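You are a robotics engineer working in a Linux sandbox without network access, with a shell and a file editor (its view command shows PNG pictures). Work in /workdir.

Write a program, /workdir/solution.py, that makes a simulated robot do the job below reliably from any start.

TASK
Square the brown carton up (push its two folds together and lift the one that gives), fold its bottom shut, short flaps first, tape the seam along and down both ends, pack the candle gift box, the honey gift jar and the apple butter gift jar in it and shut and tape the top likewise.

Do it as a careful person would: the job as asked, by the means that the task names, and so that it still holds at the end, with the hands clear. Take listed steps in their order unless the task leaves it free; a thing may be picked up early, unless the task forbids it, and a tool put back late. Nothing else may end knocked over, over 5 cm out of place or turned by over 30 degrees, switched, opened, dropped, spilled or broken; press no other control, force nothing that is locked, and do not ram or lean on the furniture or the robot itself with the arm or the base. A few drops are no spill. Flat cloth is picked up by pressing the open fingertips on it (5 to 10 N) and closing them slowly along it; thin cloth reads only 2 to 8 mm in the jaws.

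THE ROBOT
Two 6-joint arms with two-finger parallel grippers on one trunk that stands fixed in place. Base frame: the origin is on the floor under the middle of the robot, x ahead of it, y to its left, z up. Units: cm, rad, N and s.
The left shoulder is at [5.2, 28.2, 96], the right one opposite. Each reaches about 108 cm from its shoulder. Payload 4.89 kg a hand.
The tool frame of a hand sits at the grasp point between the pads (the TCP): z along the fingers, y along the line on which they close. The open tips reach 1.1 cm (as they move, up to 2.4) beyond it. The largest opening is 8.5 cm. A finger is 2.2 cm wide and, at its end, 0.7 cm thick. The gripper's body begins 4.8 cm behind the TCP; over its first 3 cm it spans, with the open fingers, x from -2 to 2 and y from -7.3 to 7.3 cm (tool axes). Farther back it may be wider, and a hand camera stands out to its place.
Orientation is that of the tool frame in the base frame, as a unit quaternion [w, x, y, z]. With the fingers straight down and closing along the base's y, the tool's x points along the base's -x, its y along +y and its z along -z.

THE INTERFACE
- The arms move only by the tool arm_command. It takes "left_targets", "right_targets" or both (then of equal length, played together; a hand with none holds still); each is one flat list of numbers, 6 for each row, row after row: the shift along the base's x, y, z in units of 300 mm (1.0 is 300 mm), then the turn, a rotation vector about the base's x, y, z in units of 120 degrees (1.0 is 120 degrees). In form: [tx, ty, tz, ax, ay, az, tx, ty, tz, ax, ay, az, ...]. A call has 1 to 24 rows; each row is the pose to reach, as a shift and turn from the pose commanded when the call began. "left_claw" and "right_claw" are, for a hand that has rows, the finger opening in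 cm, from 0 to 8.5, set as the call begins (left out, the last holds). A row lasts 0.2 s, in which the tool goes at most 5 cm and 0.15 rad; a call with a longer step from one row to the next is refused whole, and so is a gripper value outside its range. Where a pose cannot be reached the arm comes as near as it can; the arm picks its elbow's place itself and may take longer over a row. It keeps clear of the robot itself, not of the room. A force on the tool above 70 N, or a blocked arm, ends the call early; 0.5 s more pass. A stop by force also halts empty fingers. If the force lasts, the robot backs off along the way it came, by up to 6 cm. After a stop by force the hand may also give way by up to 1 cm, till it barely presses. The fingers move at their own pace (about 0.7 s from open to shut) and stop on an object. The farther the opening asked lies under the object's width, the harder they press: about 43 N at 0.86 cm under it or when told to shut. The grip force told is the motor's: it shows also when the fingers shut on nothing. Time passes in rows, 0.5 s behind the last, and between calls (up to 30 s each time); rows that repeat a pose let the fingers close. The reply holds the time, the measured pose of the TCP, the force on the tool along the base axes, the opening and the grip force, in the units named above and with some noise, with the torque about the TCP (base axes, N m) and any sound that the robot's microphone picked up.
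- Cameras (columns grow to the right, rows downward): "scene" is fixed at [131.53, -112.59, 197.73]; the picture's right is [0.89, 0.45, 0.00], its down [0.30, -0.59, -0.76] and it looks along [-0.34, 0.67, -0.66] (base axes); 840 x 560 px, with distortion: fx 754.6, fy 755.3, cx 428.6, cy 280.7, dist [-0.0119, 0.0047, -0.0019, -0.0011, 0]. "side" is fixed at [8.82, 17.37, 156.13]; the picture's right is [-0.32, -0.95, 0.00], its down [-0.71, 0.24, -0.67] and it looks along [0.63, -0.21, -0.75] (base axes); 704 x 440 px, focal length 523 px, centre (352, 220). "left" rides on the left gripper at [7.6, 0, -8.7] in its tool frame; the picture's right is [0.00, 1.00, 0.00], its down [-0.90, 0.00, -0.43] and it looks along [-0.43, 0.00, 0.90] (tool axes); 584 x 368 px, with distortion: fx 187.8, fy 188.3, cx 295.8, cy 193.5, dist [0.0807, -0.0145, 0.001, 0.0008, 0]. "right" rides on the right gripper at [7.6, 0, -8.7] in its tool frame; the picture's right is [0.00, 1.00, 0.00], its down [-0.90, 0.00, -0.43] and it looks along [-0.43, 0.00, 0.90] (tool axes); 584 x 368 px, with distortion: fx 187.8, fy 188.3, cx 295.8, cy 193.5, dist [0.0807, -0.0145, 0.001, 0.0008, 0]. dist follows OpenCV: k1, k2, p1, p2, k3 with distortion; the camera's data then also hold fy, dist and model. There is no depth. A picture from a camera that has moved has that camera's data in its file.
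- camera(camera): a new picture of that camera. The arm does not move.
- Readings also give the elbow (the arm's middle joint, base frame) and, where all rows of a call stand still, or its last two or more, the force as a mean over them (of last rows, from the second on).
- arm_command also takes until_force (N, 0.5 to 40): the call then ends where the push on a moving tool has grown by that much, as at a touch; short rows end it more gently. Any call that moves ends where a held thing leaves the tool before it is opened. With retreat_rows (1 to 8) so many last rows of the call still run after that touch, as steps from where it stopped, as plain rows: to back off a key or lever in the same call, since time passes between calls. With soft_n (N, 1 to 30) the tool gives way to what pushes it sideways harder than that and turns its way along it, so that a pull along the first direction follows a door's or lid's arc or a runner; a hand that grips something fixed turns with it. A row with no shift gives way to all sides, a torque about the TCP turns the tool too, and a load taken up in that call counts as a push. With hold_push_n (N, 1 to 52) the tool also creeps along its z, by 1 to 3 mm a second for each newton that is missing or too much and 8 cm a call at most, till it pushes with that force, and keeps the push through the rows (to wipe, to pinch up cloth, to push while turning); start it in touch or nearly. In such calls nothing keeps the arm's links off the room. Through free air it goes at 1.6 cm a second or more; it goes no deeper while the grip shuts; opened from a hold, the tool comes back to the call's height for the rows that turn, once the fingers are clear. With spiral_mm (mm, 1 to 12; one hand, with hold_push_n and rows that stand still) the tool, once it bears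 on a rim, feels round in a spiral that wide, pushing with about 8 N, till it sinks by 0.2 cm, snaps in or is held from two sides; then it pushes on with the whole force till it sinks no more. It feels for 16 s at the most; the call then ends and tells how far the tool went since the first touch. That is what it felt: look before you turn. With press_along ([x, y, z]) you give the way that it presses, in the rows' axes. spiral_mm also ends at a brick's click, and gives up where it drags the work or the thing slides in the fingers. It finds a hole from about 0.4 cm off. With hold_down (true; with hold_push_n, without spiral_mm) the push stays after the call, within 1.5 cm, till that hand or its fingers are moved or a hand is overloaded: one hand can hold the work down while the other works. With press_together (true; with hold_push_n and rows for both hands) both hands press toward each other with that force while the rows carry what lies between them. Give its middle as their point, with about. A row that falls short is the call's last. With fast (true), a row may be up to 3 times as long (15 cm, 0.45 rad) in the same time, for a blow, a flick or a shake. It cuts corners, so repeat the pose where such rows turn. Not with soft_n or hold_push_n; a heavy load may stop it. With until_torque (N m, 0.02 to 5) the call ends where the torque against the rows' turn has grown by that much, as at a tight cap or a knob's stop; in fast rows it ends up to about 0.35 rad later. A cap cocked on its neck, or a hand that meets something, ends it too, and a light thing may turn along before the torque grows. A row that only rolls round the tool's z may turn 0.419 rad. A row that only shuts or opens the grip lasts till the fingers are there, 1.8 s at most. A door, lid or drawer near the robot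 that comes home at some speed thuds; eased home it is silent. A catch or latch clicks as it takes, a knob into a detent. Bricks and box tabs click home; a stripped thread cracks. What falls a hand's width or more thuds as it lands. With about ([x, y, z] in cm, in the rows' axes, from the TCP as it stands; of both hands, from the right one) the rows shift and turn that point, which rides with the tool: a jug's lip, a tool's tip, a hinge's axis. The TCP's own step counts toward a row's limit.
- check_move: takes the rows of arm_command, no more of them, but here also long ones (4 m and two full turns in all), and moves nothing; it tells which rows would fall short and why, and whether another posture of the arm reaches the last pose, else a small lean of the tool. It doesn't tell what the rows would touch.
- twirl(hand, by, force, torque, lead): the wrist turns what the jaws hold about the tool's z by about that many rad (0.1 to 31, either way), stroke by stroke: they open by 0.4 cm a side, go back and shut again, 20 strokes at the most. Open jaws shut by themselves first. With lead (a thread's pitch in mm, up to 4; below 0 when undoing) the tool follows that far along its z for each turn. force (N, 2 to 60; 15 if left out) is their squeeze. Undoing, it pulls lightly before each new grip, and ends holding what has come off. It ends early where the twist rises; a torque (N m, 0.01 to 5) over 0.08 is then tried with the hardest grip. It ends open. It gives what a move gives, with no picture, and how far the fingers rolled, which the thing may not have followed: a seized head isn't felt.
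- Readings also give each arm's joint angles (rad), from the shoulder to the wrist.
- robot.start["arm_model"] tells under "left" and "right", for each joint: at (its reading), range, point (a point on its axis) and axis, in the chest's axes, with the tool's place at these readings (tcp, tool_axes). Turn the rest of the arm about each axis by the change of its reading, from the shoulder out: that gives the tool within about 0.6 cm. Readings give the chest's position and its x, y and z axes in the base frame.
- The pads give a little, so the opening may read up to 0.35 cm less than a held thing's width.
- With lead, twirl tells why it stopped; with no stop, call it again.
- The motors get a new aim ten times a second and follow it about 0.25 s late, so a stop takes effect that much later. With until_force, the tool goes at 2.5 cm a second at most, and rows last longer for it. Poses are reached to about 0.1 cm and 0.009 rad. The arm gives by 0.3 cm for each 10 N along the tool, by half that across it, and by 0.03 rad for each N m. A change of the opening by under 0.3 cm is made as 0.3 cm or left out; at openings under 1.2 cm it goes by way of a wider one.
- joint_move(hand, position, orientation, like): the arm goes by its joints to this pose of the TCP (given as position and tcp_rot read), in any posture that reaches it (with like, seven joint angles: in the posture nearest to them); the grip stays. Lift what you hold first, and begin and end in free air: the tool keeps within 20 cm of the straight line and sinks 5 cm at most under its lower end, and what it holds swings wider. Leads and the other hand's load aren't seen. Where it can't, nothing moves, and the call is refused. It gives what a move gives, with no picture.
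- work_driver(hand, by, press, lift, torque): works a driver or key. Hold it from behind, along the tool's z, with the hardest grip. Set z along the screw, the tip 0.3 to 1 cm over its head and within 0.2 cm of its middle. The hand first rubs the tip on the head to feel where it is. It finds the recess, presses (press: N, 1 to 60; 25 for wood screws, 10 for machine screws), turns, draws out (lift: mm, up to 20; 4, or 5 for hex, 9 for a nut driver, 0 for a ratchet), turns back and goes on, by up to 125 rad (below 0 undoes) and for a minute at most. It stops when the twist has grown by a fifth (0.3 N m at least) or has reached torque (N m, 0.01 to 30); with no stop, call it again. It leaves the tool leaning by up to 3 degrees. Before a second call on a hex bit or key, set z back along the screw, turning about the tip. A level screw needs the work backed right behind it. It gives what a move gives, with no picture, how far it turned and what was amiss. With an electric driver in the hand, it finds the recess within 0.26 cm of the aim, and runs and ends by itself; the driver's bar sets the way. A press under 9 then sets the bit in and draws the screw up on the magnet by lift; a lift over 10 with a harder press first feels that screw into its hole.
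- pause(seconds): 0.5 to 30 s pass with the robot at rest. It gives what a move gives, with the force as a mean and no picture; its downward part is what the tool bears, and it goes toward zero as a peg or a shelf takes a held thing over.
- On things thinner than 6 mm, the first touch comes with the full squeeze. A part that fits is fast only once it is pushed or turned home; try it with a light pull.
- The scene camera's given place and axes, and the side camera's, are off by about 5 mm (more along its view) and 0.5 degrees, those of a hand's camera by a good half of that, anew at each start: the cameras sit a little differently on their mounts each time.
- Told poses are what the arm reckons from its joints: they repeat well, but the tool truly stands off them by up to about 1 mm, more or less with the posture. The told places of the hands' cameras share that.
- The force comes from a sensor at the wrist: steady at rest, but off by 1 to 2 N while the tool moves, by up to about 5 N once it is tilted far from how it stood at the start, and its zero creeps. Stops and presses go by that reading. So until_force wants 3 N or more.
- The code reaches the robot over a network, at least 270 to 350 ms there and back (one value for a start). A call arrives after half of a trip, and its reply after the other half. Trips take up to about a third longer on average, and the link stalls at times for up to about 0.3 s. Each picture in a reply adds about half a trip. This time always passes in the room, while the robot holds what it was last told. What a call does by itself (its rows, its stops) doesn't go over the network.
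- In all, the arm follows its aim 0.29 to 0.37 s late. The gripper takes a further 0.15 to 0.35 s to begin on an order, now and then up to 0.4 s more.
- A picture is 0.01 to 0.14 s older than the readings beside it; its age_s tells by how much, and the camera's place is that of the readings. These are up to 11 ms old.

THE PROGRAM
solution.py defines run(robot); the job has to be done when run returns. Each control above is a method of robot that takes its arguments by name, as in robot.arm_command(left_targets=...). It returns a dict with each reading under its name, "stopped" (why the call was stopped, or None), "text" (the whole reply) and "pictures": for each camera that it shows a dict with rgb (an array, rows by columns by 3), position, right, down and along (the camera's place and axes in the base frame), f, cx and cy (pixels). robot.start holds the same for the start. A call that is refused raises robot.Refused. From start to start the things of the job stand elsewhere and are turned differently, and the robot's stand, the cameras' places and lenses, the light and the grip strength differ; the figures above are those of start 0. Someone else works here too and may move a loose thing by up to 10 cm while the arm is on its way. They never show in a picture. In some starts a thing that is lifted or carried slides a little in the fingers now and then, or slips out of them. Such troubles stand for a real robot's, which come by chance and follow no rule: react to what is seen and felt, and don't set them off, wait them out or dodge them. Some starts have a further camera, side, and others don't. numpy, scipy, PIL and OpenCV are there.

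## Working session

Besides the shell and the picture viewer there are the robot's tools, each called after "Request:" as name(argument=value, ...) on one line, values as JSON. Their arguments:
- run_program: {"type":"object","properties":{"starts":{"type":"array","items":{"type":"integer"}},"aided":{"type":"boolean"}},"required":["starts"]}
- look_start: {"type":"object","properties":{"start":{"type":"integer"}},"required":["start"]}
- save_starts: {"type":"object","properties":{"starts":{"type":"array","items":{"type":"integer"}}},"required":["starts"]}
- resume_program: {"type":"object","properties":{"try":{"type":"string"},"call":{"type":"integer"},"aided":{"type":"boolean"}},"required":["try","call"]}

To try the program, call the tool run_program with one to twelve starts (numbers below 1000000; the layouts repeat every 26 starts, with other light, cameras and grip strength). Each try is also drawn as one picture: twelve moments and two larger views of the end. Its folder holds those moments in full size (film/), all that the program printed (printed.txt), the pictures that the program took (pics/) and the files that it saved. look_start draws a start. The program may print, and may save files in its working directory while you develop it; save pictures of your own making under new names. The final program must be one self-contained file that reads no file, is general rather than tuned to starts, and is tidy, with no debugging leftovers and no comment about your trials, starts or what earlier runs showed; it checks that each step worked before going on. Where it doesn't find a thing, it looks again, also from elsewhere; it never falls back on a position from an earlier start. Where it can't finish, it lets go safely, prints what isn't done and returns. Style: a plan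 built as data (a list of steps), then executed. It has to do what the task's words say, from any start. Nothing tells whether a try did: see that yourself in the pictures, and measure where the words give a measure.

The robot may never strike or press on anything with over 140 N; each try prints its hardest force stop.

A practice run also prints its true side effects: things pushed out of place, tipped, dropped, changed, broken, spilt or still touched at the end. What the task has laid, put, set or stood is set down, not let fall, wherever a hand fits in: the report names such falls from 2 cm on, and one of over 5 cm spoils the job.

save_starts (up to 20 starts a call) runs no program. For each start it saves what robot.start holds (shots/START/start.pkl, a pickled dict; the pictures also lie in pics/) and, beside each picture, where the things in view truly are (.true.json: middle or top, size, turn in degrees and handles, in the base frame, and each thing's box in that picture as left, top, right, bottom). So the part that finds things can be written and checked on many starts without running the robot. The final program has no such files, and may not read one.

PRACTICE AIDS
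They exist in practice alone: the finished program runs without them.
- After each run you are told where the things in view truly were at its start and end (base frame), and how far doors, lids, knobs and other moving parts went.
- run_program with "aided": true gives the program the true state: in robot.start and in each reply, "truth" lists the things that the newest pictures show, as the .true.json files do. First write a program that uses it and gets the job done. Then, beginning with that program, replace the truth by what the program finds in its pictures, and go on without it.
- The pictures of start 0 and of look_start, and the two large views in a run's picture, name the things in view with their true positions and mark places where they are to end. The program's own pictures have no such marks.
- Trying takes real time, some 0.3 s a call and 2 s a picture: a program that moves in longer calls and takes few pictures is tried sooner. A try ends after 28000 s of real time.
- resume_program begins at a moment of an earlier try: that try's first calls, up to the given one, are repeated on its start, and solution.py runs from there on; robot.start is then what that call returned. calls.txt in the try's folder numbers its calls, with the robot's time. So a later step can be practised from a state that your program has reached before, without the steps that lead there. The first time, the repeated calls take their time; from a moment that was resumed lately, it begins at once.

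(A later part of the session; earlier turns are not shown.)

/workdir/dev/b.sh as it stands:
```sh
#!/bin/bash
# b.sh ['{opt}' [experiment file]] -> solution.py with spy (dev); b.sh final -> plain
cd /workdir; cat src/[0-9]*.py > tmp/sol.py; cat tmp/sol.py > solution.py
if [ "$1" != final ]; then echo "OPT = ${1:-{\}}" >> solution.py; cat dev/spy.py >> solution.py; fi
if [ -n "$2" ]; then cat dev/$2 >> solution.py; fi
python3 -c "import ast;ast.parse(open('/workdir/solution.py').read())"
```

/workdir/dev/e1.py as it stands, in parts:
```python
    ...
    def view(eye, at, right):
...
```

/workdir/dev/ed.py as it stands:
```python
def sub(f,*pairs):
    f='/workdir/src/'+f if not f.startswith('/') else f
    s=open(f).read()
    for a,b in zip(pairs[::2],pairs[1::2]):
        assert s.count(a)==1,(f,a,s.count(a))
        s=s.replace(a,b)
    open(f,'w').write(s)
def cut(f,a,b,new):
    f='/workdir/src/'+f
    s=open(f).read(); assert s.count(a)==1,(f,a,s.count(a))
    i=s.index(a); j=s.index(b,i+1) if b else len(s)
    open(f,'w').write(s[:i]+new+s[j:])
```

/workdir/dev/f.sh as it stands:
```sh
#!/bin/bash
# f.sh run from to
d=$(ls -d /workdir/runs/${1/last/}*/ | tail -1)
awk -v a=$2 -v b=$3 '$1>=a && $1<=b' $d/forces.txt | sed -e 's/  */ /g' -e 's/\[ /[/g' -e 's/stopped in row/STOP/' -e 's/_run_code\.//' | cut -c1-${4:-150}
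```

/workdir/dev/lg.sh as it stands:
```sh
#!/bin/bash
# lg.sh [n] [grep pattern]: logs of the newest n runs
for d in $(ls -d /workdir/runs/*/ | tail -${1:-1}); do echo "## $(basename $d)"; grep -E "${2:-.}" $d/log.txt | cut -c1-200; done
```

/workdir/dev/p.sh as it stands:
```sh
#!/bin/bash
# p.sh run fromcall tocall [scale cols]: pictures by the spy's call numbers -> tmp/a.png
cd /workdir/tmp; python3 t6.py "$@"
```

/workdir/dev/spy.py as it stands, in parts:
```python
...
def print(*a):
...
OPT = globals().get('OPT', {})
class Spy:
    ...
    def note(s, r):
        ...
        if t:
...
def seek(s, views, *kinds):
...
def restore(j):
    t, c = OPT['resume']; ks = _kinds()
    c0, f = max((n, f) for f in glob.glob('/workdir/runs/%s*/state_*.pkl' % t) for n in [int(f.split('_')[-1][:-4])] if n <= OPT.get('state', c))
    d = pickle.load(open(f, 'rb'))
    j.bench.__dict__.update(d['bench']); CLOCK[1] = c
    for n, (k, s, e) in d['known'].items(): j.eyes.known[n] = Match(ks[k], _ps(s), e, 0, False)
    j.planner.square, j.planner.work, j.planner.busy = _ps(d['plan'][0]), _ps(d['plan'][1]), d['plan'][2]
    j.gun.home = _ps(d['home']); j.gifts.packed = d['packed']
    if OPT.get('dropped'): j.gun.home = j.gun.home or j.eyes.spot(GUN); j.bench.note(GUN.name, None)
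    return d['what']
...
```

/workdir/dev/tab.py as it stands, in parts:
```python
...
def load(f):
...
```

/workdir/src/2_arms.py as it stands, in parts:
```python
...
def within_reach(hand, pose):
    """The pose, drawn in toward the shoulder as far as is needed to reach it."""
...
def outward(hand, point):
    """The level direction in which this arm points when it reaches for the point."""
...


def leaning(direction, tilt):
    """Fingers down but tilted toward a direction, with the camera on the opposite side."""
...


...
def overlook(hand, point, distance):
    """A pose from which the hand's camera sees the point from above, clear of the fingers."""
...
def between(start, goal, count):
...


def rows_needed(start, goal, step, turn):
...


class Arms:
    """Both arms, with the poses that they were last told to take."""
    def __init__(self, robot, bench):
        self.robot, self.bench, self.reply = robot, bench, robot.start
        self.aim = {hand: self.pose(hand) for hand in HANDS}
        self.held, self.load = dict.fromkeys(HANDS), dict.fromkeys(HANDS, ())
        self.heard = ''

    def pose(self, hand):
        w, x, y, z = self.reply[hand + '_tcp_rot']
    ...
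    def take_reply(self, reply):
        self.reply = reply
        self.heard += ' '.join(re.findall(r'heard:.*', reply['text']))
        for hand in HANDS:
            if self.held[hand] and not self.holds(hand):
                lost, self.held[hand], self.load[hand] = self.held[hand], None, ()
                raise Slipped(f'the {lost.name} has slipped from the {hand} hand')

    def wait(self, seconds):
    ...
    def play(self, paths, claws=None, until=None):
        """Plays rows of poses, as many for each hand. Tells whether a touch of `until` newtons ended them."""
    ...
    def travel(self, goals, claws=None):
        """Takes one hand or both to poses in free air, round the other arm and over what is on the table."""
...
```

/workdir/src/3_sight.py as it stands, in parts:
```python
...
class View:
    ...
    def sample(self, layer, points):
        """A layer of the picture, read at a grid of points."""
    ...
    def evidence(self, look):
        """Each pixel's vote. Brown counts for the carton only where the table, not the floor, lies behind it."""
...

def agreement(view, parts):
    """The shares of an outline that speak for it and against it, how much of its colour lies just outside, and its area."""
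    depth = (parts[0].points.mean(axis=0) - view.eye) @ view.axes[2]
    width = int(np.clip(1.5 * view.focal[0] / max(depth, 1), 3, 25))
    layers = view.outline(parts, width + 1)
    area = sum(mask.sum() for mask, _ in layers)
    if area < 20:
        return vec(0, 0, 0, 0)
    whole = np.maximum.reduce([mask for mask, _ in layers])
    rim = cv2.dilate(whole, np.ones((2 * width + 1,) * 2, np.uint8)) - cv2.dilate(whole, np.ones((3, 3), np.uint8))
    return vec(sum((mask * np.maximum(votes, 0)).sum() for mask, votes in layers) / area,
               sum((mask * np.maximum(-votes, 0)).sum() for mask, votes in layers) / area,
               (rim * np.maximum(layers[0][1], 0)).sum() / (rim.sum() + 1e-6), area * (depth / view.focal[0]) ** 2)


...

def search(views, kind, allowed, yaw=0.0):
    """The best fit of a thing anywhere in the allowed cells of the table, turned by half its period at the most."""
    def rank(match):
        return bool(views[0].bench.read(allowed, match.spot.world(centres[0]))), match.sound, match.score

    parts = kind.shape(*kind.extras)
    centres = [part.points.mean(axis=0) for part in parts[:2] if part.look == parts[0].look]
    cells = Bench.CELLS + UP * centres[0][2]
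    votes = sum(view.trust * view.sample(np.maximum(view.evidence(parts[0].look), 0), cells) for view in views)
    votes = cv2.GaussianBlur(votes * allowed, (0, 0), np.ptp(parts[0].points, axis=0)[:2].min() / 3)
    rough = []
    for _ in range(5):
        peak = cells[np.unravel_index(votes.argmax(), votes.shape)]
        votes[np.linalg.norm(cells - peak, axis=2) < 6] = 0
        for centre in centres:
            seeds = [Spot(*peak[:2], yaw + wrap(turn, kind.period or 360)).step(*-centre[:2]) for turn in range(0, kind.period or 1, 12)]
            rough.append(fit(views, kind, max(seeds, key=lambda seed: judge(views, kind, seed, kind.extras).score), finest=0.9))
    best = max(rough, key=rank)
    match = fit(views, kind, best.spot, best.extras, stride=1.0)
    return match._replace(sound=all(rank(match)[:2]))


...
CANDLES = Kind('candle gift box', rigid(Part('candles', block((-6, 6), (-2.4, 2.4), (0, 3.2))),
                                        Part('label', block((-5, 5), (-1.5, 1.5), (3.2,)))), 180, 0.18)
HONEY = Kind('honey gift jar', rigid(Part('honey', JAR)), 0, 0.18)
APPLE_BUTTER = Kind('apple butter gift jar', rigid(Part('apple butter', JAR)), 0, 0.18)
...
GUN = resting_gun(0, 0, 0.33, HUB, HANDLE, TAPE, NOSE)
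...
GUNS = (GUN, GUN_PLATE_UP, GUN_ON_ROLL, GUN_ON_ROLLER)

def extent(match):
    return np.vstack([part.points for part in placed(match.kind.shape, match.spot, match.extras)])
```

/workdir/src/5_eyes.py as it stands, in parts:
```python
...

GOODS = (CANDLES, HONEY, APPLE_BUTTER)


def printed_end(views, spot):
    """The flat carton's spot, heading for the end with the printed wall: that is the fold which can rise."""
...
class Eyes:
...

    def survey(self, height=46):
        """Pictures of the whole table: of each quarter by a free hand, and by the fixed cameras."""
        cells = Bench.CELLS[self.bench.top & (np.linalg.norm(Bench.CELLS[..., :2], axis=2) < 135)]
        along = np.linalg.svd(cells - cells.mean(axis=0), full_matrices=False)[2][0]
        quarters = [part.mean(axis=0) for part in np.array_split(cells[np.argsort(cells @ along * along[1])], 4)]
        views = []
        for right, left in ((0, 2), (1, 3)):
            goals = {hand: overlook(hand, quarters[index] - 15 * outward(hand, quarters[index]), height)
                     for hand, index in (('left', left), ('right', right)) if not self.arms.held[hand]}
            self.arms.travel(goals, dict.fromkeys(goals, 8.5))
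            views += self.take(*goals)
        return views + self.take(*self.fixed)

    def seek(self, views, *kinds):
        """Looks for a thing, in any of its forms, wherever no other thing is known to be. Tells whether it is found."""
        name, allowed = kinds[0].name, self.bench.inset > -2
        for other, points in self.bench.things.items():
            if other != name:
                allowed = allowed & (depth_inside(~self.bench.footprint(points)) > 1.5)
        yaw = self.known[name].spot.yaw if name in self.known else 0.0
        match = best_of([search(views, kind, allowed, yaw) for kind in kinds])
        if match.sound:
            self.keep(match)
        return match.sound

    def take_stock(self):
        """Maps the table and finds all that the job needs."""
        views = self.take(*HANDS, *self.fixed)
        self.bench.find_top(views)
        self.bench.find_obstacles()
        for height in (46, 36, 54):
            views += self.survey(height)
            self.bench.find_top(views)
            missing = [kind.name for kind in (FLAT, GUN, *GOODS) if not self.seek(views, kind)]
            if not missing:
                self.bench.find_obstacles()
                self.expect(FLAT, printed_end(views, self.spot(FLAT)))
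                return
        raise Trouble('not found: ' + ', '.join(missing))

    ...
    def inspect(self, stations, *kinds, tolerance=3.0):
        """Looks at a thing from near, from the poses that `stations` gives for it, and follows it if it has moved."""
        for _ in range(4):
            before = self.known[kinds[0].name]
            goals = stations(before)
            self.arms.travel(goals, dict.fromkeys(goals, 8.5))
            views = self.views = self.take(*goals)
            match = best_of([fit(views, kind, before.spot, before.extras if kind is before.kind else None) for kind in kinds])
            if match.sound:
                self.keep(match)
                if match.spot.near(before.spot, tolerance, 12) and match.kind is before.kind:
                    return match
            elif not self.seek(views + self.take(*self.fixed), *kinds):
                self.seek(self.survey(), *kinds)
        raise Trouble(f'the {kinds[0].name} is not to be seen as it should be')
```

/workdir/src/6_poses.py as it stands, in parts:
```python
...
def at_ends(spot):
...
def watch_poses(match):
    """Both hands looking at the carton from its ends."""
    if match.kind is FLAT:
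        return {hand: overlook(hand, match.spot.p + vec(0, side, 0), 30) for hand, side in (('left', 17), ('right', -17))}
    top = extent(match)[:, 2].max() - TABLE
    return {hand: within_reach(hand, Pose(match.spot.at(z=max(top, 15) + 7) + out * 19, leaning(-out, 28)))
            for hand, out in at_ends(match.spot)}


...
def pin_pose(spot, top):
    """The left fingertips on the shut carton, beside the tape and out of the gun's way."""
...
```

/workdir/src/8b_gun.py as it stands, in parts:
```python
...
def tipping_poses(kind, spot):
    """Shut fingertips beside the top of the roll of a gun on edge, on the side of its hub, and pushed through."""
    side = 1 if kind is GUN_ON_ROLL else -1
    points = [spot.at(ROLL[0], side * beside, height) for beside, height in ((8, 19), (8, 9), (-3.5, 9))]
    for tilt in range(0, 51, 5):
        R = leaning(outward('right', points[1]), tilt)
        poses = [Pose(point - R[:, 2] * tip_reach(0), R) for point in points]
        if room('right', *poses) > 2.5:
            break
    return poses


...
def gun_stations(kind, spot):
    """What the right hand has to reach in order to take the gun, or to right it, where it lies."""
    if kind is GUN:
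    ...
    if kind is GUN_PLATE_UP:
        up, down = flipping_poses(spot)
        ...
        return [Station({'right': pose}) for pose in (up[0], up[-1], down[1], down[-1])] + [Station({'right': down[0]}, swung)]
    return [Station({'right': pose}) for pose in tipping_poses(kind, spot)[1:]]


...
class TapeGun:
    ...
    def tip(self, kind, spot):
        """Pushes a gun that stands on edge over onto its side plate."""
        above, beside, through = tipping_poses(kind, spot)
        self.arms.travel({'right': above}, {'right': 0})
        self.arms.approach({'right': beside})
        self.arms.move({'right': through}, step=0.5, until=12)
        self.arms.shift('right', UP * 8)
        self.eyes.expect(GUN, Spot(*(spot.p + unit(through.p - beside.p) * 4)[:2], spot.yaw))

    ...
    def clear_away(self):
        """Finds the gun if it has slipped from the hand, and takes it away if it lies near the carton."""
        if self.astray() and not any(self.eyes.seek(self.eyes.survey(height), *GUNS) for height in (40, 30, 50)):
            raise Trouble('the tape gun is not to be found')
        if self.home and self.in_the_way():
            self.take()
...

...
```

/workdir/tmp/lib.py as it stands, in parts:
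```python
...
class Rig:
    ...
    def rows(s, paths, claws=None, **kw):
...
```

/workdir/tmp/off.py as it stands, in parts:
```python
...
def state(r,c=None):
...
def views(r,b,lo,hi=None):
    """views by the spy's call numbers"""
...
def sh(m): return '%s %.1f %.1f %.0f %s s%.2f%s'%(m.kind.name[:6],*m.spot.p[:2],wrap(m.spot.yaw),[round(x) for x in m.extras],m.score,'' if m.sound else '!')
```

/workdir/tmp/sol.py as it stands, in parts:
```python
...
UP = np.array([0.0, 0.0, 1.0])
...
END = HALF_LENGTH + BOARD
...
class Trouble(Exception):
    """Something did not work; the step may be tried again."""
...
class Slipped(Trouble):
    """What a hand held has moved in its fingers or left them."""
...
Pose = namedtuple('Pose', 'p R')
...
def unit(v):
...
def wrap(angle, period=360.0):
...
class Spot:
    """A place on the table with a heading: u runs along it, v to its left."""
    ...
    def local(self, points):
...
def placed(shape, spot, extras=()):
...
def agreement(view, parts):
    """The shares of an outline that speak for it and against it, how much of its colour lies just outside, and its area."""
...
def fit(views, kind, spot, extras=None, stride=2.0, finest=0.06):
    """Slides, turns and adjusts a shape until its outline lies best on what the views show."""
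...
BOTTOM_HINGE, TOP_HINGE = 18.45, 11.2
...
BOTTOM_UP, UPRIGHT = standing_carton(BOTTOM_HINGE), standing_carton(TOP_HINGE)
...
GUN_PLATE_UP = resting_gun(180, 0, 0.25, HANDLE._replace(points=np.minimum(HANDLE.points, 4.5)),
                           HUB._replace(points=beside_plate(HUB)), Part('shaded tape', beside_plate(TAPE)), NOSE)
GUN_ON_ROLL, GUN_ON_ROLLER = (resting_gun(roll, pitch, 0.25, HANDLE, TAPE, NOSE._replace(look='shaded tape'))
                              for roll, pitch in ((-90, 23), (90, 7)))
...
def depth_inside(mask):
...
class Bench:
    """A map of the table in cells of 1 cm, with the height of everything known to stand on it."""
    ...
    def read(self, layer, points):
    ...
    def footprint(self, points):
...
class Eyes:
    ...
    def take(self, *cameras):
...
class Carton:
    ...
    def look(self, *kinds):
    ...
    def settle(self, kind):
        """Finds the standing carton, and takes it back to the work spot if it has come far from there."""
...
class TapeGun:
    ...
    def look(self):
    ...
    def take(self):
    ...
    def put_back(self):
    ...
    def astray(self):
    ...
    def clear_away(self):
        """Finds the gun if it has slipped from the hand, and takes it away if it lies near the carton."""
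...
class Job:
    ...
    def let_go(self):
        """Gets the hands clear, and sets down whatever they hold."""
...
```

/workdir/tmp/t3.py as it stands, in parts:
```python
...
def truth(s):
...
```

View /workdir/runs/058_start20/film.png

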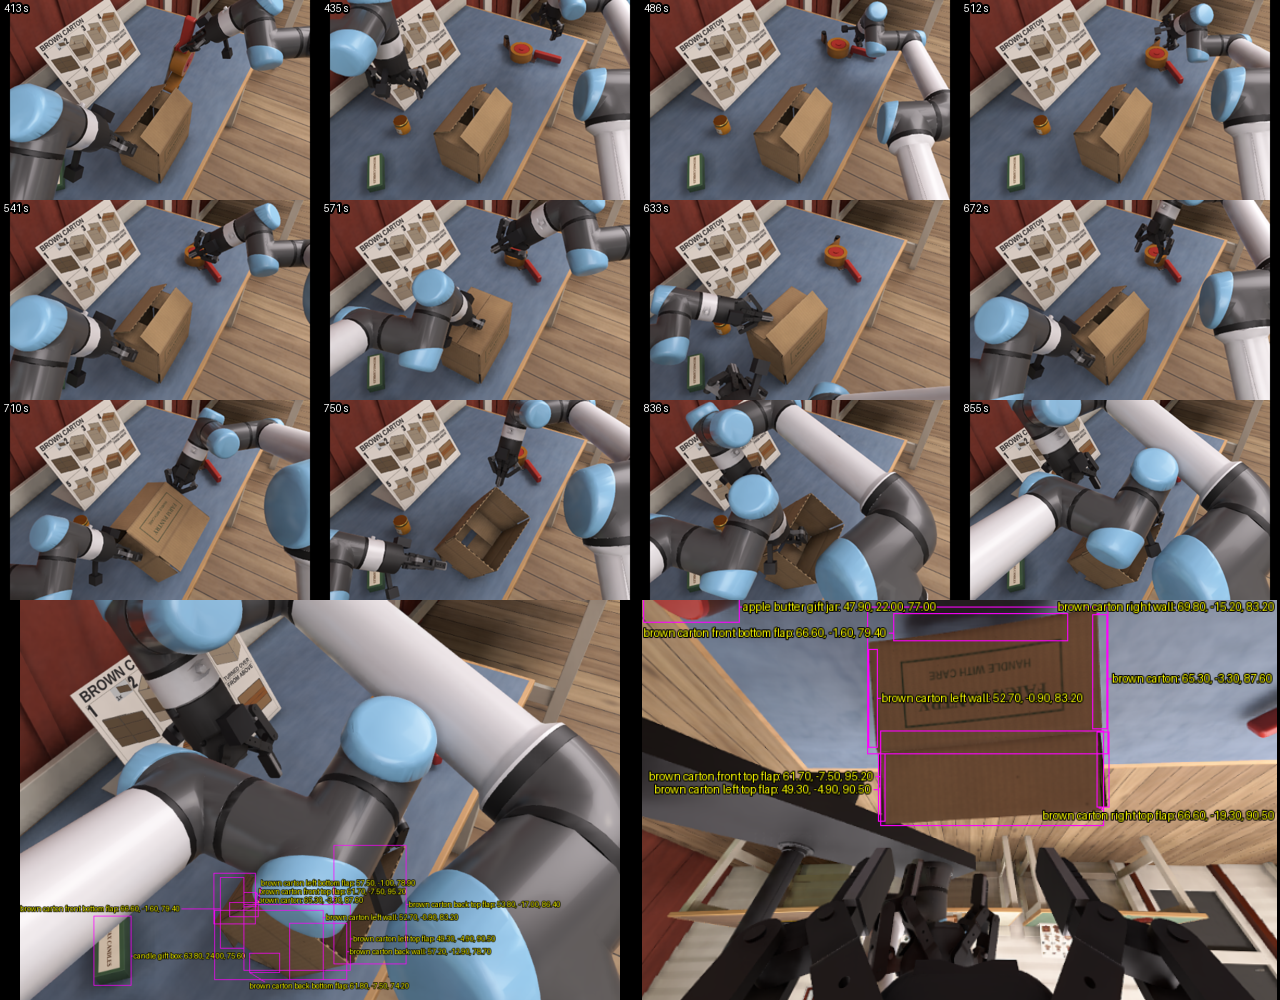

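```bash
cd /workdir/dev; python3 - <<'E'
from ed import *
sub('6_poses.py','''    """Both hands looking at the carton from its ends."""''','''    """Both hands looking at the carton from its ends, or as nearly so as the arms allow."""''',
"""    return {hand: within_reach(hand, Pose(match.spot.at(z=max(top, 15) + 7) + out * 19, leaning(-out, 28)))
            for hand, out in at_ends(match.spot)}
""","""    spot = Spot(*match.spot.p[:2], np.clip(wrap(match.spot.yaw + 65, 180), -40, 35) - 65)
    return {hand: within_reach(hand, Pose(spot.at(z=max(top, 15) + 7) + out * 19, leaning(-out, 28))) for hand, out in at_ends(spot)}
""")
E
cat > /workdir/dev/x2.py <<'E'

def drop_in(job, action, share):
    arms, mv = job.arms, Arms.move
    def move(s, *st, **k):
        if s.held['right'] and 'right' in st[0]:
            Arms.move = mv
            last = s.aim['right']; rows = []
            for q in st:
                rows += between(last, q['right'], rows_needed(last, q['right'], 1.5, 0.06)); last = q['right']
            n = max(1, int(len(rows) * share))
            s.play({'right': rows[:n]})
            s.held['right'], s.load['right'] = None, ()
            s.play({'right': (rows[n:] + [rows[-1]] * 4)[:4]}, {'right': 6})
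            print('   DROP', CLOCK[1], job.planner.work.local(s.aim['right'].p).round(0))
            raise Slipped('dropped')
        return mv(s, *st, **k)
    Arms.move = move
    action()

def experiment(job):
    arms, gun, taper, kind = job.arms, job.gun, job.taper, OPT.get('kind', BOTTOM_UP)
    top = (BOTTOM_HINGE if kind is BOTTOM_UP else TOP_HINGE) + 0.4
    for where, share in OPT['drops'] + [(None, 0)]:
        for tries in range(3):
            try:
                if gun.astray(): job.carton.look(kind)
                gun.clear_away()
                spot = job.carton.settle(kind).spot
                gun.take()
                print('-- taken', CLOCK[1], 't %.0f' % CLOCK[0], 'next', where, share)
                at = partial(taper.at, spot)
                arms.travel({'left': watch_poses(job.eyes.known['carton'])['left'] if where in ('out', 'up', 'back') else Pose(spot.at(-5, 19, top + 11), pin_pose(spot, top).R)})
                if where is None: gun.put_back(); return
                if where == 'out': drop_in(job, lambda: arms.travel(at(taper.WAITING, 5, 90, 0, 0)), share)
                arms.travel(at(taper.WAITING, 5, 90, 0, 0))
                if where == 'back': drop_in(job, gun.put_back, share)
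                if where == 'up': drop_in(job, lambda: arms.move(at(END + 2.5, top - 5.4, 0, 0, 0)), share)
                way = [at(-END - 4, top + 5, 180, 0, 42), at(END + 4, top + 5, 90, 0, 0), at(taper.WAITING, top - 2, 90, 0, 0)]
                arms.move(*way[::-1], at(-END - 4, top - 5.4, 180, 0, 42))
                drop_in(job, lambda: arms.move(*way), share)
            except Trouble as t:
                print('trouble:', t); job.let_go()
                if str(t) == 'dropped': break
        else:
            return
E
cd /workdir; grep '^==' runs/056_start16/log.txt | sed -n 8,10p; dev/b.sh "{'resume':('056_start16',207),'drops':[('out',0.5),('back',0.35),('up',0.5),('cut',0.08),('cut',0.75)]}" x2.py; ls runs/056_start16/state*
```

```text
== tape the bottom call 133 t 378
== lay the carton on its side call 211 t 568
== stand it on its bottom call 224 t 601
runs/056_start16/state_0.pkl
runs/056_start16/state_10.pkl
runs/056_start16/state_101.pkl
runs/056_start16/state_114.pkl
runs/056_start16/state_124.pkl
runs/056_start16/state_133.pkl
runs/056_start16/state_211.pkl
runs/056_start16/state_224.pkl
runs/056_start16/state_237.pkl
runs/056_start16/state_245.pkl
runs/056_start16/state_266.pkl
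runs/056_start16/state_286.pkl
runs/056_start16/state_306.pkl
runs/056_start16/state_316.pkl
runs/056_start16/state_328.pkl
runs/056_start16/state_58.pkl
```

```bash
cd /workdir; dev/b.sh "{'resume':('056_start16',211),'drops':[('out',0.5),('back',0.35),('up',0.5),('cut',0.08),('cut',0.75)]}" x2.py
```

```text
(no output)
```

Request:
resume_program(try="056_start16", call=211, aided=true)

```text
start 16: the program ran to its end; ended at 1222 s after 259 calls; force stops 0; side effects: none; picture: runs/059_start16/film.png
truly, at the start (base frame, cm): brown carton middle [73.4, -11.1, 74.2], turned 16.0 degrees; candle gift box middle [65.1, 15.1, 75.6], turned 74.0 degrees; brown carton inside top [74.8, -15.8, 81.8], turned 16.0 degrees; honey gift jar middle [51.4, -3.1, 77.0], turned -9.0 degrees; apple butter gift jar middle [44.4, 3.8, 77.0], turned 86.0 degrees; brown carton left bottom flap middle [72.6, -20.7, 74.8], turned to 0.0 degrees (shut 90.0, open 0.0); brown carton front bottom flap middle [76.0, -20.1, 74.2], turned to 0.0 degrees (shut 90.0, open 0.0); brown carton left wall middle [70.0, -12.1, 74.8], turned to 2.0 degrees (shut 90.0, open 0.0); brown carton left top flap middle [67.5, -3.4, 74.8], turned to 0.0 degrees (shut 90.0, open 0.0); brown carton front top flap middle [70.7, -2.1, 74.2], turned to 0.0 degrees (shut 90.0, open 0.0); brown carton back bottom flap middle [90.4, -15.8, 75.1], turned to 0.0 degrees (shut 90.0, open 0.0)
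truly, at the end (base frame, cm): brown carton middle [60.7, -12.1, 87.1], turned -46.0 degrees; candle gift box middle [58.0, 31.9, 75.6], turned 0.0 degrees; brown carton inside top [66.2, -6.8, 92.1], turned -46.0 degrees; honey gift jar middle [40.2, 24.0, 77.0], turned -8.0 degrees; apple butter gift jar middle [36.0, 9.9, 77.0], turned 106.0 degrees; brown carton right bottom flap middle [71.4, -12.2, 92.2], turned to 92.1 degrees (shut 90.0, open 0.0); brown carton back bottom flap middle [69.2, -4.3, 92.7], turned to 90.3 degrees (shut 90.0, open 0.0); brown carton right wall middle [74.0, -15.0, 87.1], turned to 89.2 degrees (shut 90.0, open 0.0); brown carton front bottom flap middle [63.4, -9.5, 92.7], turned to 90.3 degrees (shut 90.0, open 0.0); brown carton back wall middle [71.9, -1.7, 87.1], turned to 90.8 degrees (shut 90.0, open 0.0); brown carton left bottom flap middle [61.2, -1.6, 92.3], turned to 90.0 degrees (shut 90.0, open 0.0); brown carton right top flap middle [74.0, -14.9, 78.2], turned to 1.3 degrees (shut 90.0, open 0.0); brown carton left wall middle [58.6, 1.2, 87.1], turned to 89.2 degrees (shut 90.0, open 0.0); brown carton back top flap middle [71.9, -1.7, 77.8], turned to 1.1 degrees (shut 90.0, open 0.0); brown carton front top flap middle [60.7, -12.1, 77.8], turned to 0.6 degrees (shut 90.0, open 0.0); red tape gun middle [74.5, -34.6, 76.7], turned 103.0 degrees
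truly, parts that move: brown carton left bottom flap turns from 90 (shut) to 0 (open) degrees: 0 at the start, 0 to 146.8 on the way, 90 at the end; brown carton front bottom flap turns from 90 (shut) to 0 (open) degrees: 0 at the start, 0 to 90.3 on the way, 90.3 at the end; brown carton left wall turns from 90 (shut) to 0 (open) degrees: 2 at the start, 2 to 134.2 on the way, 89.2 at the end; brown carton left top flap turns from 90 (shut) to 0 (open) degrees: 0 at the start, 0 to 0.4 on the way, 0.4 at the end; brown carton front top flap turns from 90 (shut) to 0 (open) degrees: 0 at the start, 0 to 1.9 on the way, 0.6 at the end; brown carton back bottom flap turns from 90 (shut) to 0 (open) degrees: 0 at the start, 0 to 90.3 on the way, 90.3 at the end; brown carton right bottom flap turns from 90 (shut) to 0 (open) degrees: -0 at the start, -0.1 to 151.9 on the way, 92.1 at the end; brown carton back top flap turns from 90 (shut) to 0 (open) degrees: 0 at the start, -0.2 to 1.4 on the way, 1.1 at the end
```

```bash
cd /workdir; dev/lg.sh 1 | grep -v '^==' | cut -c1-130 | awk '/see.*botup/{if(n++%3)next} {print}' | head -80
```

```text
## 059_start16
   see 214 botup 66.8 -6.5 -43 [89, 72, 90, 90] s1045.48 err -0.2 -0.1 -1 [90, 92, 90, 90]
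   see 216 gun 96.5 -36.7 58  s142.00 err -0.1 0.1 1 tilt 0
   see 219 gun 96.4 -36.3 59  s127.90 err -0.4 -0.1 0 tilt 0
-- taken 224 t 598 next out 0.5
   DROP 228 [34.  3. 19.]
trouble: dropped
   seek 239 tape gun False
   see 245 gun-roll 100.7 -42.0 114  s249.29 err 0.2 -0.1 -2 tilt 90
   seek 245 tape gun True
   see 251 gun-roll 100.6 -42.1 112  s206.90 err 0.3 -0.2 0 tilt 90
   do 252 tip
   see 258 gun 111.6 -38.4 97  s110.22 err -0.0 0.0 1 tilt 0
   see 260 gun 111.6 -38.4 96  s111.23 err -0.0 -0.0 2 tilt 0
   do 261 drag
   see 272 gun 98.1 -40.1 32  s155.37 err -0.2 0.2 1 tilt 0
   see 274 gun 98.1 -39.6 33  s129.75 err -0.4 -0.2 0 tilt 0
-- taken 279 t 742 next back 0.35
   DROP 287 [36.  3. 20.]
trouble: dropped
   see 293 botup 66.8 -6.6 -43 [89, 72, 88, 74] s1053.44 err -0.2 -0.0 -1 [90, 92, 90, 90]
   seek 299 tape gun False
   see 305 gun-roll 94.0 -42.8 94  s190.54 err 0.5 -0.0 -1 tilt 90
   seek 305 tape gun True
   see 311 gun-roll 93.9 -42.8 93  s146.21 err 0.5 -0.2 -0 tilt 90
   do 312 tip
   see 318 gun-roll 95.9 -42.5 86  s131.71 err 0.1 -0.0 1 tilt 90
   see 320 gun-roll 95.8 -42.6 86  s132.02 err 0.2 -0.0 1 tilt 90
   do 321 tip
   see 327 gun-roll 99.7 -42.5 71  s99.77 err -0.4 0.2 -1 tilt 90
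   see 329 gun-roll 99.4 -42.8 71  s102.72 err 0.0 0.0 -1 tilt 90
   do 330 tip
   see 336 gun-roll 110.2 -48.7 74  s55.04 err 0.3 -0.2 -24 tilt 0
   see 338 gun 110.7 -48.6 49  s147.58 err 0.0 0.3 1 tilt 0
   see 340 gun 110.6 -48.5 49  s156.13 err 0.0 0.2 1 tilt 0
   do 341 drag
   see 351 gun 104.8 -48.2 21  s174.37 err 0.0 0.3 1 tilt 0
   see 353 gun 104.9 -47.6 21  s128.79 err -0.3 -0.2 1 tilt 0
-- taken 358 t 955 next up 0.5
   !! 365 drop_in.<lambda> ['heard: thud']
   DROP 365 [19.  1. 33.]
trouble: dropped
   see 372 botup 62.3 -2.1 -37 [82, 78, 89, 88] s1012.65 err -0.2 -0.0 -2 [90, 92, 90, 90]
   seek 378 tape gun False
   seek 384 tape gun False
   seek 390 tape gun False
trouble: the tape gun is not to be found
   seek 399 tape gun False
   seek 405 tape gun False
   seek 411 tape gun False
trouble: the tape gun is not to be found
   seek 420 tape gun False
   see 426 gun-plate 153.3 -30.5 59  s30.96 err -51.6 60.7 44 tilt 174
   seek 426 tape gun True
   see 429 botup 62.3 -2.1 -37 [82, 78, 88, 88] s1010.37 err -0.2 -0.0 -2 [90, 92, 90, 90]
   seek 440 tape gun False
   seek 446 tape gun False
   seek 448 tape gun False
   seek 454 tape gun False
   seek 456 tape gun False
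   seek 462 tape gun False
   seek 464 tape gun False
   seek 470 tape gun False
trouble: the tape gun is not to be seen as it should be
Not done: lay the carton on its side; stand it on its bottom; spread the long top flaps; pack the candle gift box; pack the honey 
```

```bash
cd /workdir; dev/f.sh 059 312 333 200 | cut -d' ' -f1-3,12- | grep tip; dev/p.sh 059 373 390 0.55 4
```

```text
313 843 tip.travel w8.5 g0 r [30. -3.6 21.4] F[0 1 0] w0.0 g26 
314 848 tip.approach w8.5 g0 r [30. -3.6 11.3] F[0 1 0] w0.0 g25 
315 854 make_ready.tip w8.5 g0 r [37.6 4.9 11.3] F[0 0 0] w0.0 g26 
316 855 make_ready.tip w8.5 g0 r [37.7 4.9 19.3] F[0 0 0] w0.0 g26 
322 866 tip.travel w8.5 g0 r [31.4 -0.6 21.3] F[0 0 0] w0.0 g29 
323 872 tip.approach w8.5 g0 r [31.4 -0.5 11.3] F[0 1 0] w0.0 g29 
324 877 make_ready.tip w8.5 g0 r [40. 7. 11.3] F[-1 0 1] w0.0 g29 
325 879 make_ready.tip w8.5 g0 r [40. 7. 19.2] F[0 1 0] w0.0 g30 
331 888 tip.travel w8.5 g0 r [35.3 4.9 21.1] F[0 1 0] w0.0 g29 
332 893 tip.approach w8.5 g0 r [35.3 5. 11. ] F[0 1 1] w0.0 g29 
333 899 make_ready.tip w8.5 g0 r [45.6 10. 11. ] F[0 1 1] w0.0 g29 
```

View /workdir/tmp/a.png

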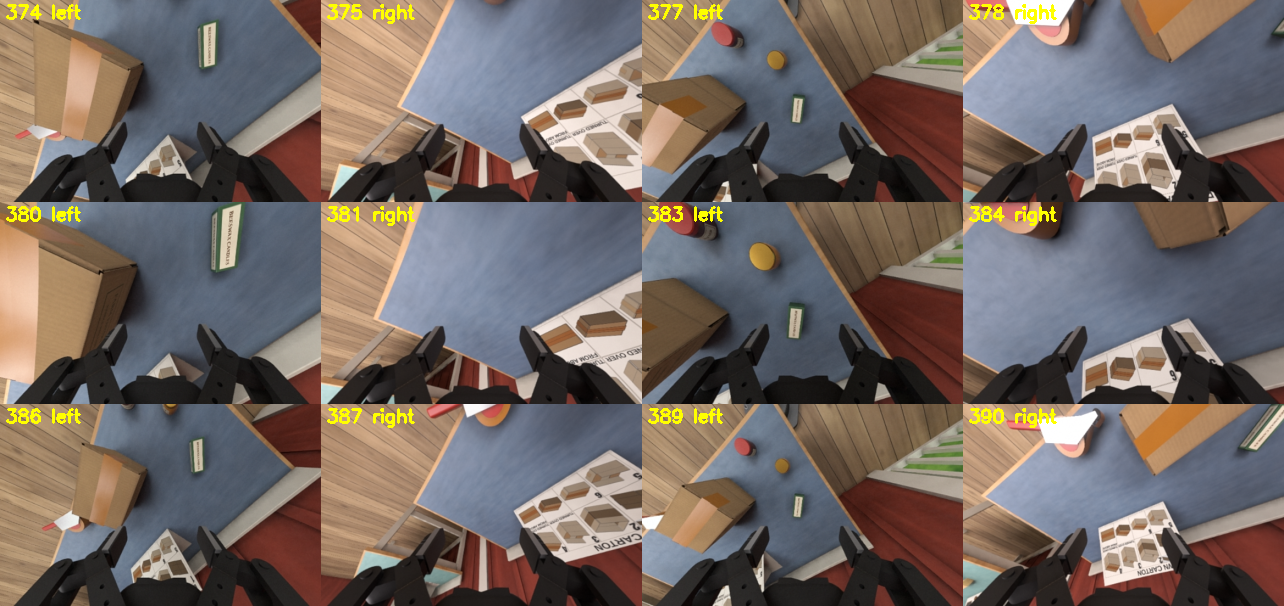

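```bash
cd /workdir/tmp; cat > t18.py <<'E'
from off import *
b,e,p=state('056_start16',211)
for lo,hi,k in ((370,392,GUN_PLATE_UP),(233,240,GUN_ON_ROLL)):
  vs=views('059',b,lo,hi)
  T=[k for v in vs for k in ((v.truth['things'] if isinstance(v.truth,dict) else v.truth) or []) if 'gun' in k['name']][0]
  s=Spot(*T['handles'][0][:2],T['yaw']); print(T['handles'],T['yaw'],b.read(b.inset,s.p))
  for v in vs:
    a=agreement(v,placed(k.shape,s))
    if a[3]: print(os.path.basename(v.file),sh(fit([v],k,s))[7:],a.round(2).tolist())
E
python3 t18.py
```

```text
[[74.8, -44.1, 75.8]] 103.0 -4.2
422_left.png 79.5 -27.6 115 [] s56.20 [0.19, 0.09, 0.0, 113.62]
423_right.png 71.9 -43.2 103 [] s2.64! [0.11, 0.0, 0.0, 3.52]
426_left.png 74.8 -43.3 105 [] s31.74 [0.29, 0.07, 0.0, 124.14]
427_right.png 73.5 -38.3 103 [] s0.00! [0.03, 0.19, 0.0, 20.37]
429_left.png 63.1 -31.4 75 [] s22.35! [0.09, 0.0, 0.0, 92.74]
430_right.png 74.8 -44.5 105 [] s38.05 [0.32, 0.05, 0.0, 124.29]
432_left.png 59.2 -32.3 47 [] s22.98! [0.24, 0.07, 0.0, 111.35]
436_right.png 74.4 -44.8 104 [] s28.21 [0.32, 0.07, 0.0, 86.58]
438_left.png 74.7 -43.3 105 [] s33.29 [0.3, 0.06, 0.0, 123.41]
439_right.png 74.6 -44.4 105 [] s54.87 [0.45, 0.09, 0.0, 124.08]
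441_left.png 74.1 -39.8 95 [] s25.34! [0.19, 0.08, 0.0, 137.75]
442_right.png 74.7 -44.4 105 [] s38.62 [0.35, 0.06, 0.0, 114.47]
444_left.png 78.5 -27.9 111 [] s55.47 [0.2, 0.1, 0.0, 114.09]
[[94.6, -27.4, 90.8]] 113.0 22.399996
276_right.png 95.3 -28.8 122 [] s-0.07! [0.3, 0.35, 0.0, 41.51]
278_left.png 95.7 -29.3 113 [] s-0.01! [0.0, 0.02, 0.0, 205.24]
279_right.png 92.9 -25.9 111 [] s-36.56! [0.25, 0.38, 0.11, 323.92]
281_left.png 95.0 -23.8 114 [] s33.99! [0.25, 0.27, 0.01, 246.58]
282_right.png 101.6 -31.2 135 [] s75.85 [0.36, 0.38, 0.11, 189.31]
```

```bash
cd /workdir/dev; python3 - <<'E'
from ed import *
sub('2_arms.py',"""        self.heard = ''

""","""        self.heard, self.lost = '', {}

""","""                lost, self.held[hand], self.load[hand] = self.held[hand], None, ()
                raise Slipped(f'the {lost.name} has slipped from the {hand} hand')
""","""                name, self.held[hand], self.load[hand] = self.held[hand].name, None, ()
                self.lost[name] = hand, Spot(*self.pose(hand).p[:2]).p
                raise Slipped(f'the {name} has slipped from the {hand} hand')
""")
cut('3_sight.py','def search(','    rough = []','''def search(views, kind, free, yaw=0.0):
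    """The best fit of a thing anywhere on the free cells of the table, turned by half its period at the most."""
    def rank(match):
        return bool(bench.read(free & (bench.inset > -2), extent(match).mean(axis=0))), match.sound, match.score

    bench, parts = views[0].bench, kind.shape(*kind.extras)
    overhang = np.ptp(np.vstack([part.points for part in parts])[:, 0]) / 4
    allowed = free & (bench.inset > np.where(bench.ground < 0, -overhang, -2))
    centres = [part.points.mean(axis=0) for part in parts[:2] if part.look == parts[0].look]
    cells = Bench.CELLS + UP * centres[0][2]
    votes = sum(view.trust * view.sample(np.maximum(view.evidence(parts[0].look), 0), cells) for view in views)
    votes = cv2.GaussianBlur(votes * allowed, (0, 0), np.ptp(parts[0].points, axis=0)[:2].min() / 3)
''')
sub('3_sight.py','''def extent(match):
    return np.vstack([part.points for part in placed(match.kind.shape, match.spot, match.extras)])


''','','''def agreement(''','''def extent(match):
    return np.vstack([part.points for part in placed(match.kind.shape, match.spot, match.extras)])


def agreement(''')
sub('5_eyes.py',"GOODS = (CANDLES, HONEY, APPLE_BUTTER)\n","GOODS = (CANDLES, HONEY, APPLE_BUTTER)\n# From how high, and from how far short of each quarter of the table, it is surveyed.\nSURVEYS = ((46, 15), (50, 28), (36, 10))\n",
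"def survey(self, height=46):","def survey(self, height, short):","quarters[index] - 15 * outward","quarters[index] - short * outward",
"""        name, allowed = kinds[0].name, self.bench.inset > -2
""","""        name, free = kinds[0].name, np.ones_like(self.bench.top)
""","allowed = allowed & (depth_inside(~self.bench.footprint(points)) > 1.5)","free &= depth_inside(~self.bench.footprint(points)) > 1.5","search(views, kind, allowed, yaw)","search(views, kind, free, yaw)",
"""        for height in (46, 36, 54):
            views += self.survey(height)
""","""        for survey in SURVEYS:
            views += self.survey(*survey)
""","""    def take_stock(self):""","""    def hunt(self, *kinds):
        \"\"\"Finds a thing that is not where it was: over the place where a hand lost it, or else by surveys.\"\"\"
        name = kinds[0].name
        if name in self.arms.lost:
            hand, place = self.arms.lost.pop(name)
            self.arms.travel({hand: overlook(hand, place - 8 * outward(hand, place), 46)}, {hand: 8.5})
            if self.seek(self.take(hand, *self.fixed), *kinds):
                return
        if not any(self.seek(self.survey(*survey), *kinds) for survey in SURVEYS):
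            raise Trouble(f'the {name} is not to be found')

    def take_stock(self):""","""                self.seek(self.survey(), *kinds)
""","""                self.hunt(*kinds)
""")
sub('8b_gun.py',"""        if self.astray() and not any(self.eyes.seek(self.eyes.survey(height), *GUNS) for height in (40, 30, 50)):
            raise Trouble('the tape gun is not to be found')
""","""        if self.astray():
            self.eyes.hunt(*GUNS)
""",'''"""Shut fingertips beside the top of the roll of a gun on edge, on the side of its hub, and pushed through."""''',
'''"""Shut fingertips coming down beside the hub of a gun on edge, then pushing it on and upward, as it tilts."""''',
"((8, 19), (8, 9), (-3.5, 9))]","((8, 19), (8, 8.3), (4, 8.3), (0, 10.4), (-5, 10.4))]",
"""above, beside, through = tipping_poses""","""above, beside, *through = tipping_poses""",
"self.arms.move({'right': through}, step=0.5, until=12)","self.arms.move(*({'right': pose} for pose in through), step=0.5, until=12)",
"unit(through.p - beside.p) * 4)[:2], spot.yaw))","unit(through[0].p - beside.p) * 8)[:2], spot.yaw))",
"tipping_poses(kind, spot)[1:]]","tipping_poses(kind, spot)[1::3]]")
sub('/workdir/dev/x2.py',"            raise Slipped('dropped')","            s.lost[GUN.name] = 'right', Spot(*s.aim['right'].p[:2]).p\n            raise Slipped('dropped')")
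sub('/workdir/dev/spy.py',"j.bench.note(GUN.name, None)","j.bench.note(GUN.name, None); j.arms.lost[GUN.name] = 'right', Spot(*j.arms.aim['right'].p[:2]).p")
E
cd /workdir;  dev/b.sh "{'resume':('056_start16',211),'drops':[('up',0.5),('cut',0.08),('cut',0.75),('back',0.35),('up',0.1)]}" x2.py; cd tmp; python3 t4.py | cut -c1-100 | awk 'NR%3==1 || /False|no place/'
```

```text
0 flat 83 -10 -44 sq 81 -9 -53 m3.8@0 work 66 -7 -45 m3.6@38 [1, 1, 1] 4s
3 [True, False, True, True, True]
5 [True, False, True, True, True]
6 flat 83 -0 62 sq 79 -3 -53 m4.2@0 work 68 -5 -45 m1.0@38 [1, 1, 1] 4s
9 flat 78 -12 -28 sq 78 -12 -42 m3.9@0 work 67 -7 -45 m3.6@38 [1, 1, 1] 5s
12 flat 86 -26 -45 sq 79 -24 -49 m3.9@0 work 65 -10 -44 m3.8@9 [1, 1, 1] 6s
15 [True, False, True, True, True]
18 flat 78 -15 -40 sq 78 -15 -40 m2.7@0 work 66 -9 -45 m3.9@9 [1, 0, 1] 5s
21 flat 82 -12 -32 sq 82 -12 -56 m4.3@0 work 67 -7 -45 m4.0@9 [1, 0, 1] 6s
24 flat 84 -13 -56 sq 84 -13 -56 m2.2@8 work 68 -5 -45 m1.0@38 [1, 1, 1] 5s
  4.1  4.5  8.4 14.6  5.4  4.2 10.2 21.4 11.5  8.6  4.3  4.5  5.3 14.1
```

Request:
resume_program(try="056_start16", call=211, aided=false)

```text
start 16: the program ran to its end; ended at 982 s after 162 calls; force stops 0; side effects: none; picture: runs/060_start16/film.png
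truly, at the start (base frame, cm): brown carton middle [73.4, -11.1, 74.2], turned 16.0 degrees; candle gift box middle [65.1, 15.1, 75.6], turned 74.0 degrees; brown carton inside top [74.8, -15.8, 81.8], turned 16.0 degrees; honey gift jar middle [51.4, -3.1, 77.0], turned -9.0 degrees; apple butter gift jar middle [44.4, 3.8, 77.0], turned 86.0 degrees; brown carton left bottom flap middle [72.6, -20.7, 74.8], turned to 0.0 degrees (shut 90.0, open 0.0); brown carton front bottom flap middle [76.0, -20.1, 74.2], turned to 0.0 degrees (shut 90.0, open 0.0); brown carton left wall middle [70.0, -12.1, 74.8], turned to 2.0 degrees (shut 90.0, open 0.0); brown carton left top flap middle [67.5, -3.4, 74.8], turned to 0.0 degrees (shut 90.0, open 0.0); brown carton front top flap middle [70.7, -2.1, 74.2], turned to 0.0 degrees (shut 90.0, open 0.0); brown carton back bottom flap middle [90.4, -15.8, 75.1], turned to 0.0 degrees (shut 90.0, open 0.0)
truly, at the end (base frame, cm): brown carton middle [92.7, -12.0, 87.1], turned -46.0 degrees; candle gift box middle [58.0, 31.9, 75.6], turned 0.0 degrees; brown carton inside top [98.2, -6.6, 92.1], turned -46.0 degrees; honey gift jar middle [40.3, 27.4, 77.0], turned -35.0 degrees; apple butter gift jar middle [34.9, 9.3, 77.0], turned 116.0 degrees; brown carton left bottom flap middle [93.1, -1.5, 92.3], turned to 90.0 degrees (shut 90.0, open 0.0); brown carton front bottom flap middle [95.5, -9.3, 92.7], turned to 90.3 degrees (shut 90.0, open 0.0); brown carton back bottom flap middle [101.1, -4.1, 92.7], turned to 90.3 degrees (shut 90.0, open 0.0); brown carton left wall middle [90.5, 1.3, 87.1], turned to 89.2 degrees (shut 90.0, open 0.0); brown carton right bottom flap middle [103.5, -12.0, 92.2], turned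 to 91.9 degrees (shut 90.0, open 0.0); brown carton back wall middle [103.9, -1.4, 87.1], turned to 90.8 degrees (shut 90.0, open 0.0); brown carton right wall middle [106.1, -14.7, 87.1], turned to 89.2 degrees (shut 90.0, open 0.0); brown carton left top flap middle [90.5, 1.3, 78.1], turned to -0.4 degrees (shut 90.0, open 0.0); brown carton front top flap middle [92.6, -12.1, 77.8], turned to -1.4 degrees (shut 90.0, open 0.0); brown carton back top flap middle [103.5, -1.8, 77.8], turned to 7.9 degrees (shut 90.0, open 0.0); leaflet middle [112.5, 3.5, 87.3], turned -49.0 degrees
truly, parts that move: brown carton left bottom flap turns from 90 (shut) to 0 (open) degrees: 0 at the start, 0 to 90.1 on the way, 90 at the end; brown carton front bottom flap turns from 90 (shut) to 0 (open) degrees: 0 at the start, 0 to 90.3 on the way, 90.3 at the end; brown carton left wall turns from 90 (shut) to 0 (open) degrees: 2 at the start, 2 to 89.2 on the way, 89.2 at the end; brown carton left top flap turns from 90 (shut) to 0 (open) degrees: 0 at the start, -0.4 to 0.8 on the way, -0.4 at the end; brown carton front top flap turns from 90 (shut) to 0 (open) degrees: 0 at the start, -2.8 to 7.7 on the way, -1.4 at the end; brown carton back bottom flap turns from 90 (shut) to 0 (open) degrees: 0 at the start, 0 to 90.3 on the way, 90.3 at the end; brown carton right bottom flap turns from 90 (shut) to 0 (open) degrees: 92.1 at the start, 91.9 to 92.1 on the way, 91.9 at the end; brown carton right wall turns from 90 (shut) to 0 (open) degrees: 89.1 at the start, 89.1 to 89.2 on the way, 89.2 at the end
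```

```bash
cd /workdir; dev/lg.sh 1 | grep -v '^==' | cut -c1-130 | awk '/see.*botup/{if(n++%3)next} {print}' | head -80
```

```text
## 060_start16
   see 214 botup 66.8 -6.6 -43 [89, 71, 88, 88] s1041.59  [-999, -999, -999, -999]
   see 216 gun 96.4 -36.7 58  s141.33 
   see 219 gun 96.4 -36.3 59  s129.20 
-- taken 224 t 598 next up 0.5
   DROP 230 [19.  1. 33.]
trouble: dropped
   see 239 gun-roll 92.2 -31.1 129  s121.44 
   seek 239 tape gun True
   see 241 gun-roll 92.4 -31.5 129  s190.52 
   do 242 tip
   see 249 gun 101.7 -24.7 108  s120.58 
   see 251 gun 101.7 -24.7 108  s129.66 
   do 252 drag
   see 262 gun 90.0 -33.7 57  s145.11 
   see 264 gun 89.9 -33.4 58  s128.99 
   see 279 botup 61.4 -1.4 -36 [89, 78, 88, 88] s1006.04  [-999, -999, -999, -999]
   see 290 gun 96.3 -36.5 58  s142.61 
   see 293 gun 96.2 -36.1 58  s127.39 
-- taken 298 t 793 next cut 0.08
   DROP 307 [-27.  -0.  41.]
trouble: dropped
   see 316 botup 71.5 -12.0 -41 [85, 72, 80, 88] s1095.88  [-999, -999, -999, -999]
   !! 317 hunt.travel ['right hand out of reach, approached as far as the arm can: row 17 (row 17: the arm would meet the other ar
   force 317 hunt.travel 51
trouble: a pose was out of reach
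   force 318 let_go.back_off 62
   seek 327 tape gun False
   see 333 gun-plate 59.3 2.9 -8  s176.81 
   seek 333 tape gun True
   see 335 gun-roller 59.9 2.7 162  s51.67 
   seek 335 tape gun True
   see 337 gun-roller 58.8 2.8 164  s147.88 
   do 338 tip
   seek 345 tape gun False
   seek 351 tape gun False
   see 357 gun-plate 57.5 -4.4 25  s131.73 
   seek 357 tape gun True
   see 359 gun-plate 60.6 -3.6 31  s37.25 
   see 361 gun-roll 55.6 -5.2 -21  s128.81 
   see 363 gun-roll 48.4 -14.1 -0  s57.24 
trouble: the tape gun is not to be seen as it should be
   see 366 gun-roll 62.7 -6.0 -36  s81.58 
   see 368 gun-roller 75.3 -1.0 -37  s62.14 
   see 370 gun-roll 90.0 6.0 -48  s62.55 
   see 372 gun 107.5 5.8 23  s55.85 
trouble: the tape gun is not to be seen as it should be
Not done: lay the carton on its side; stand it on its bottom; spread the long top flaps; pack the candle gift box; pack the honey 
```

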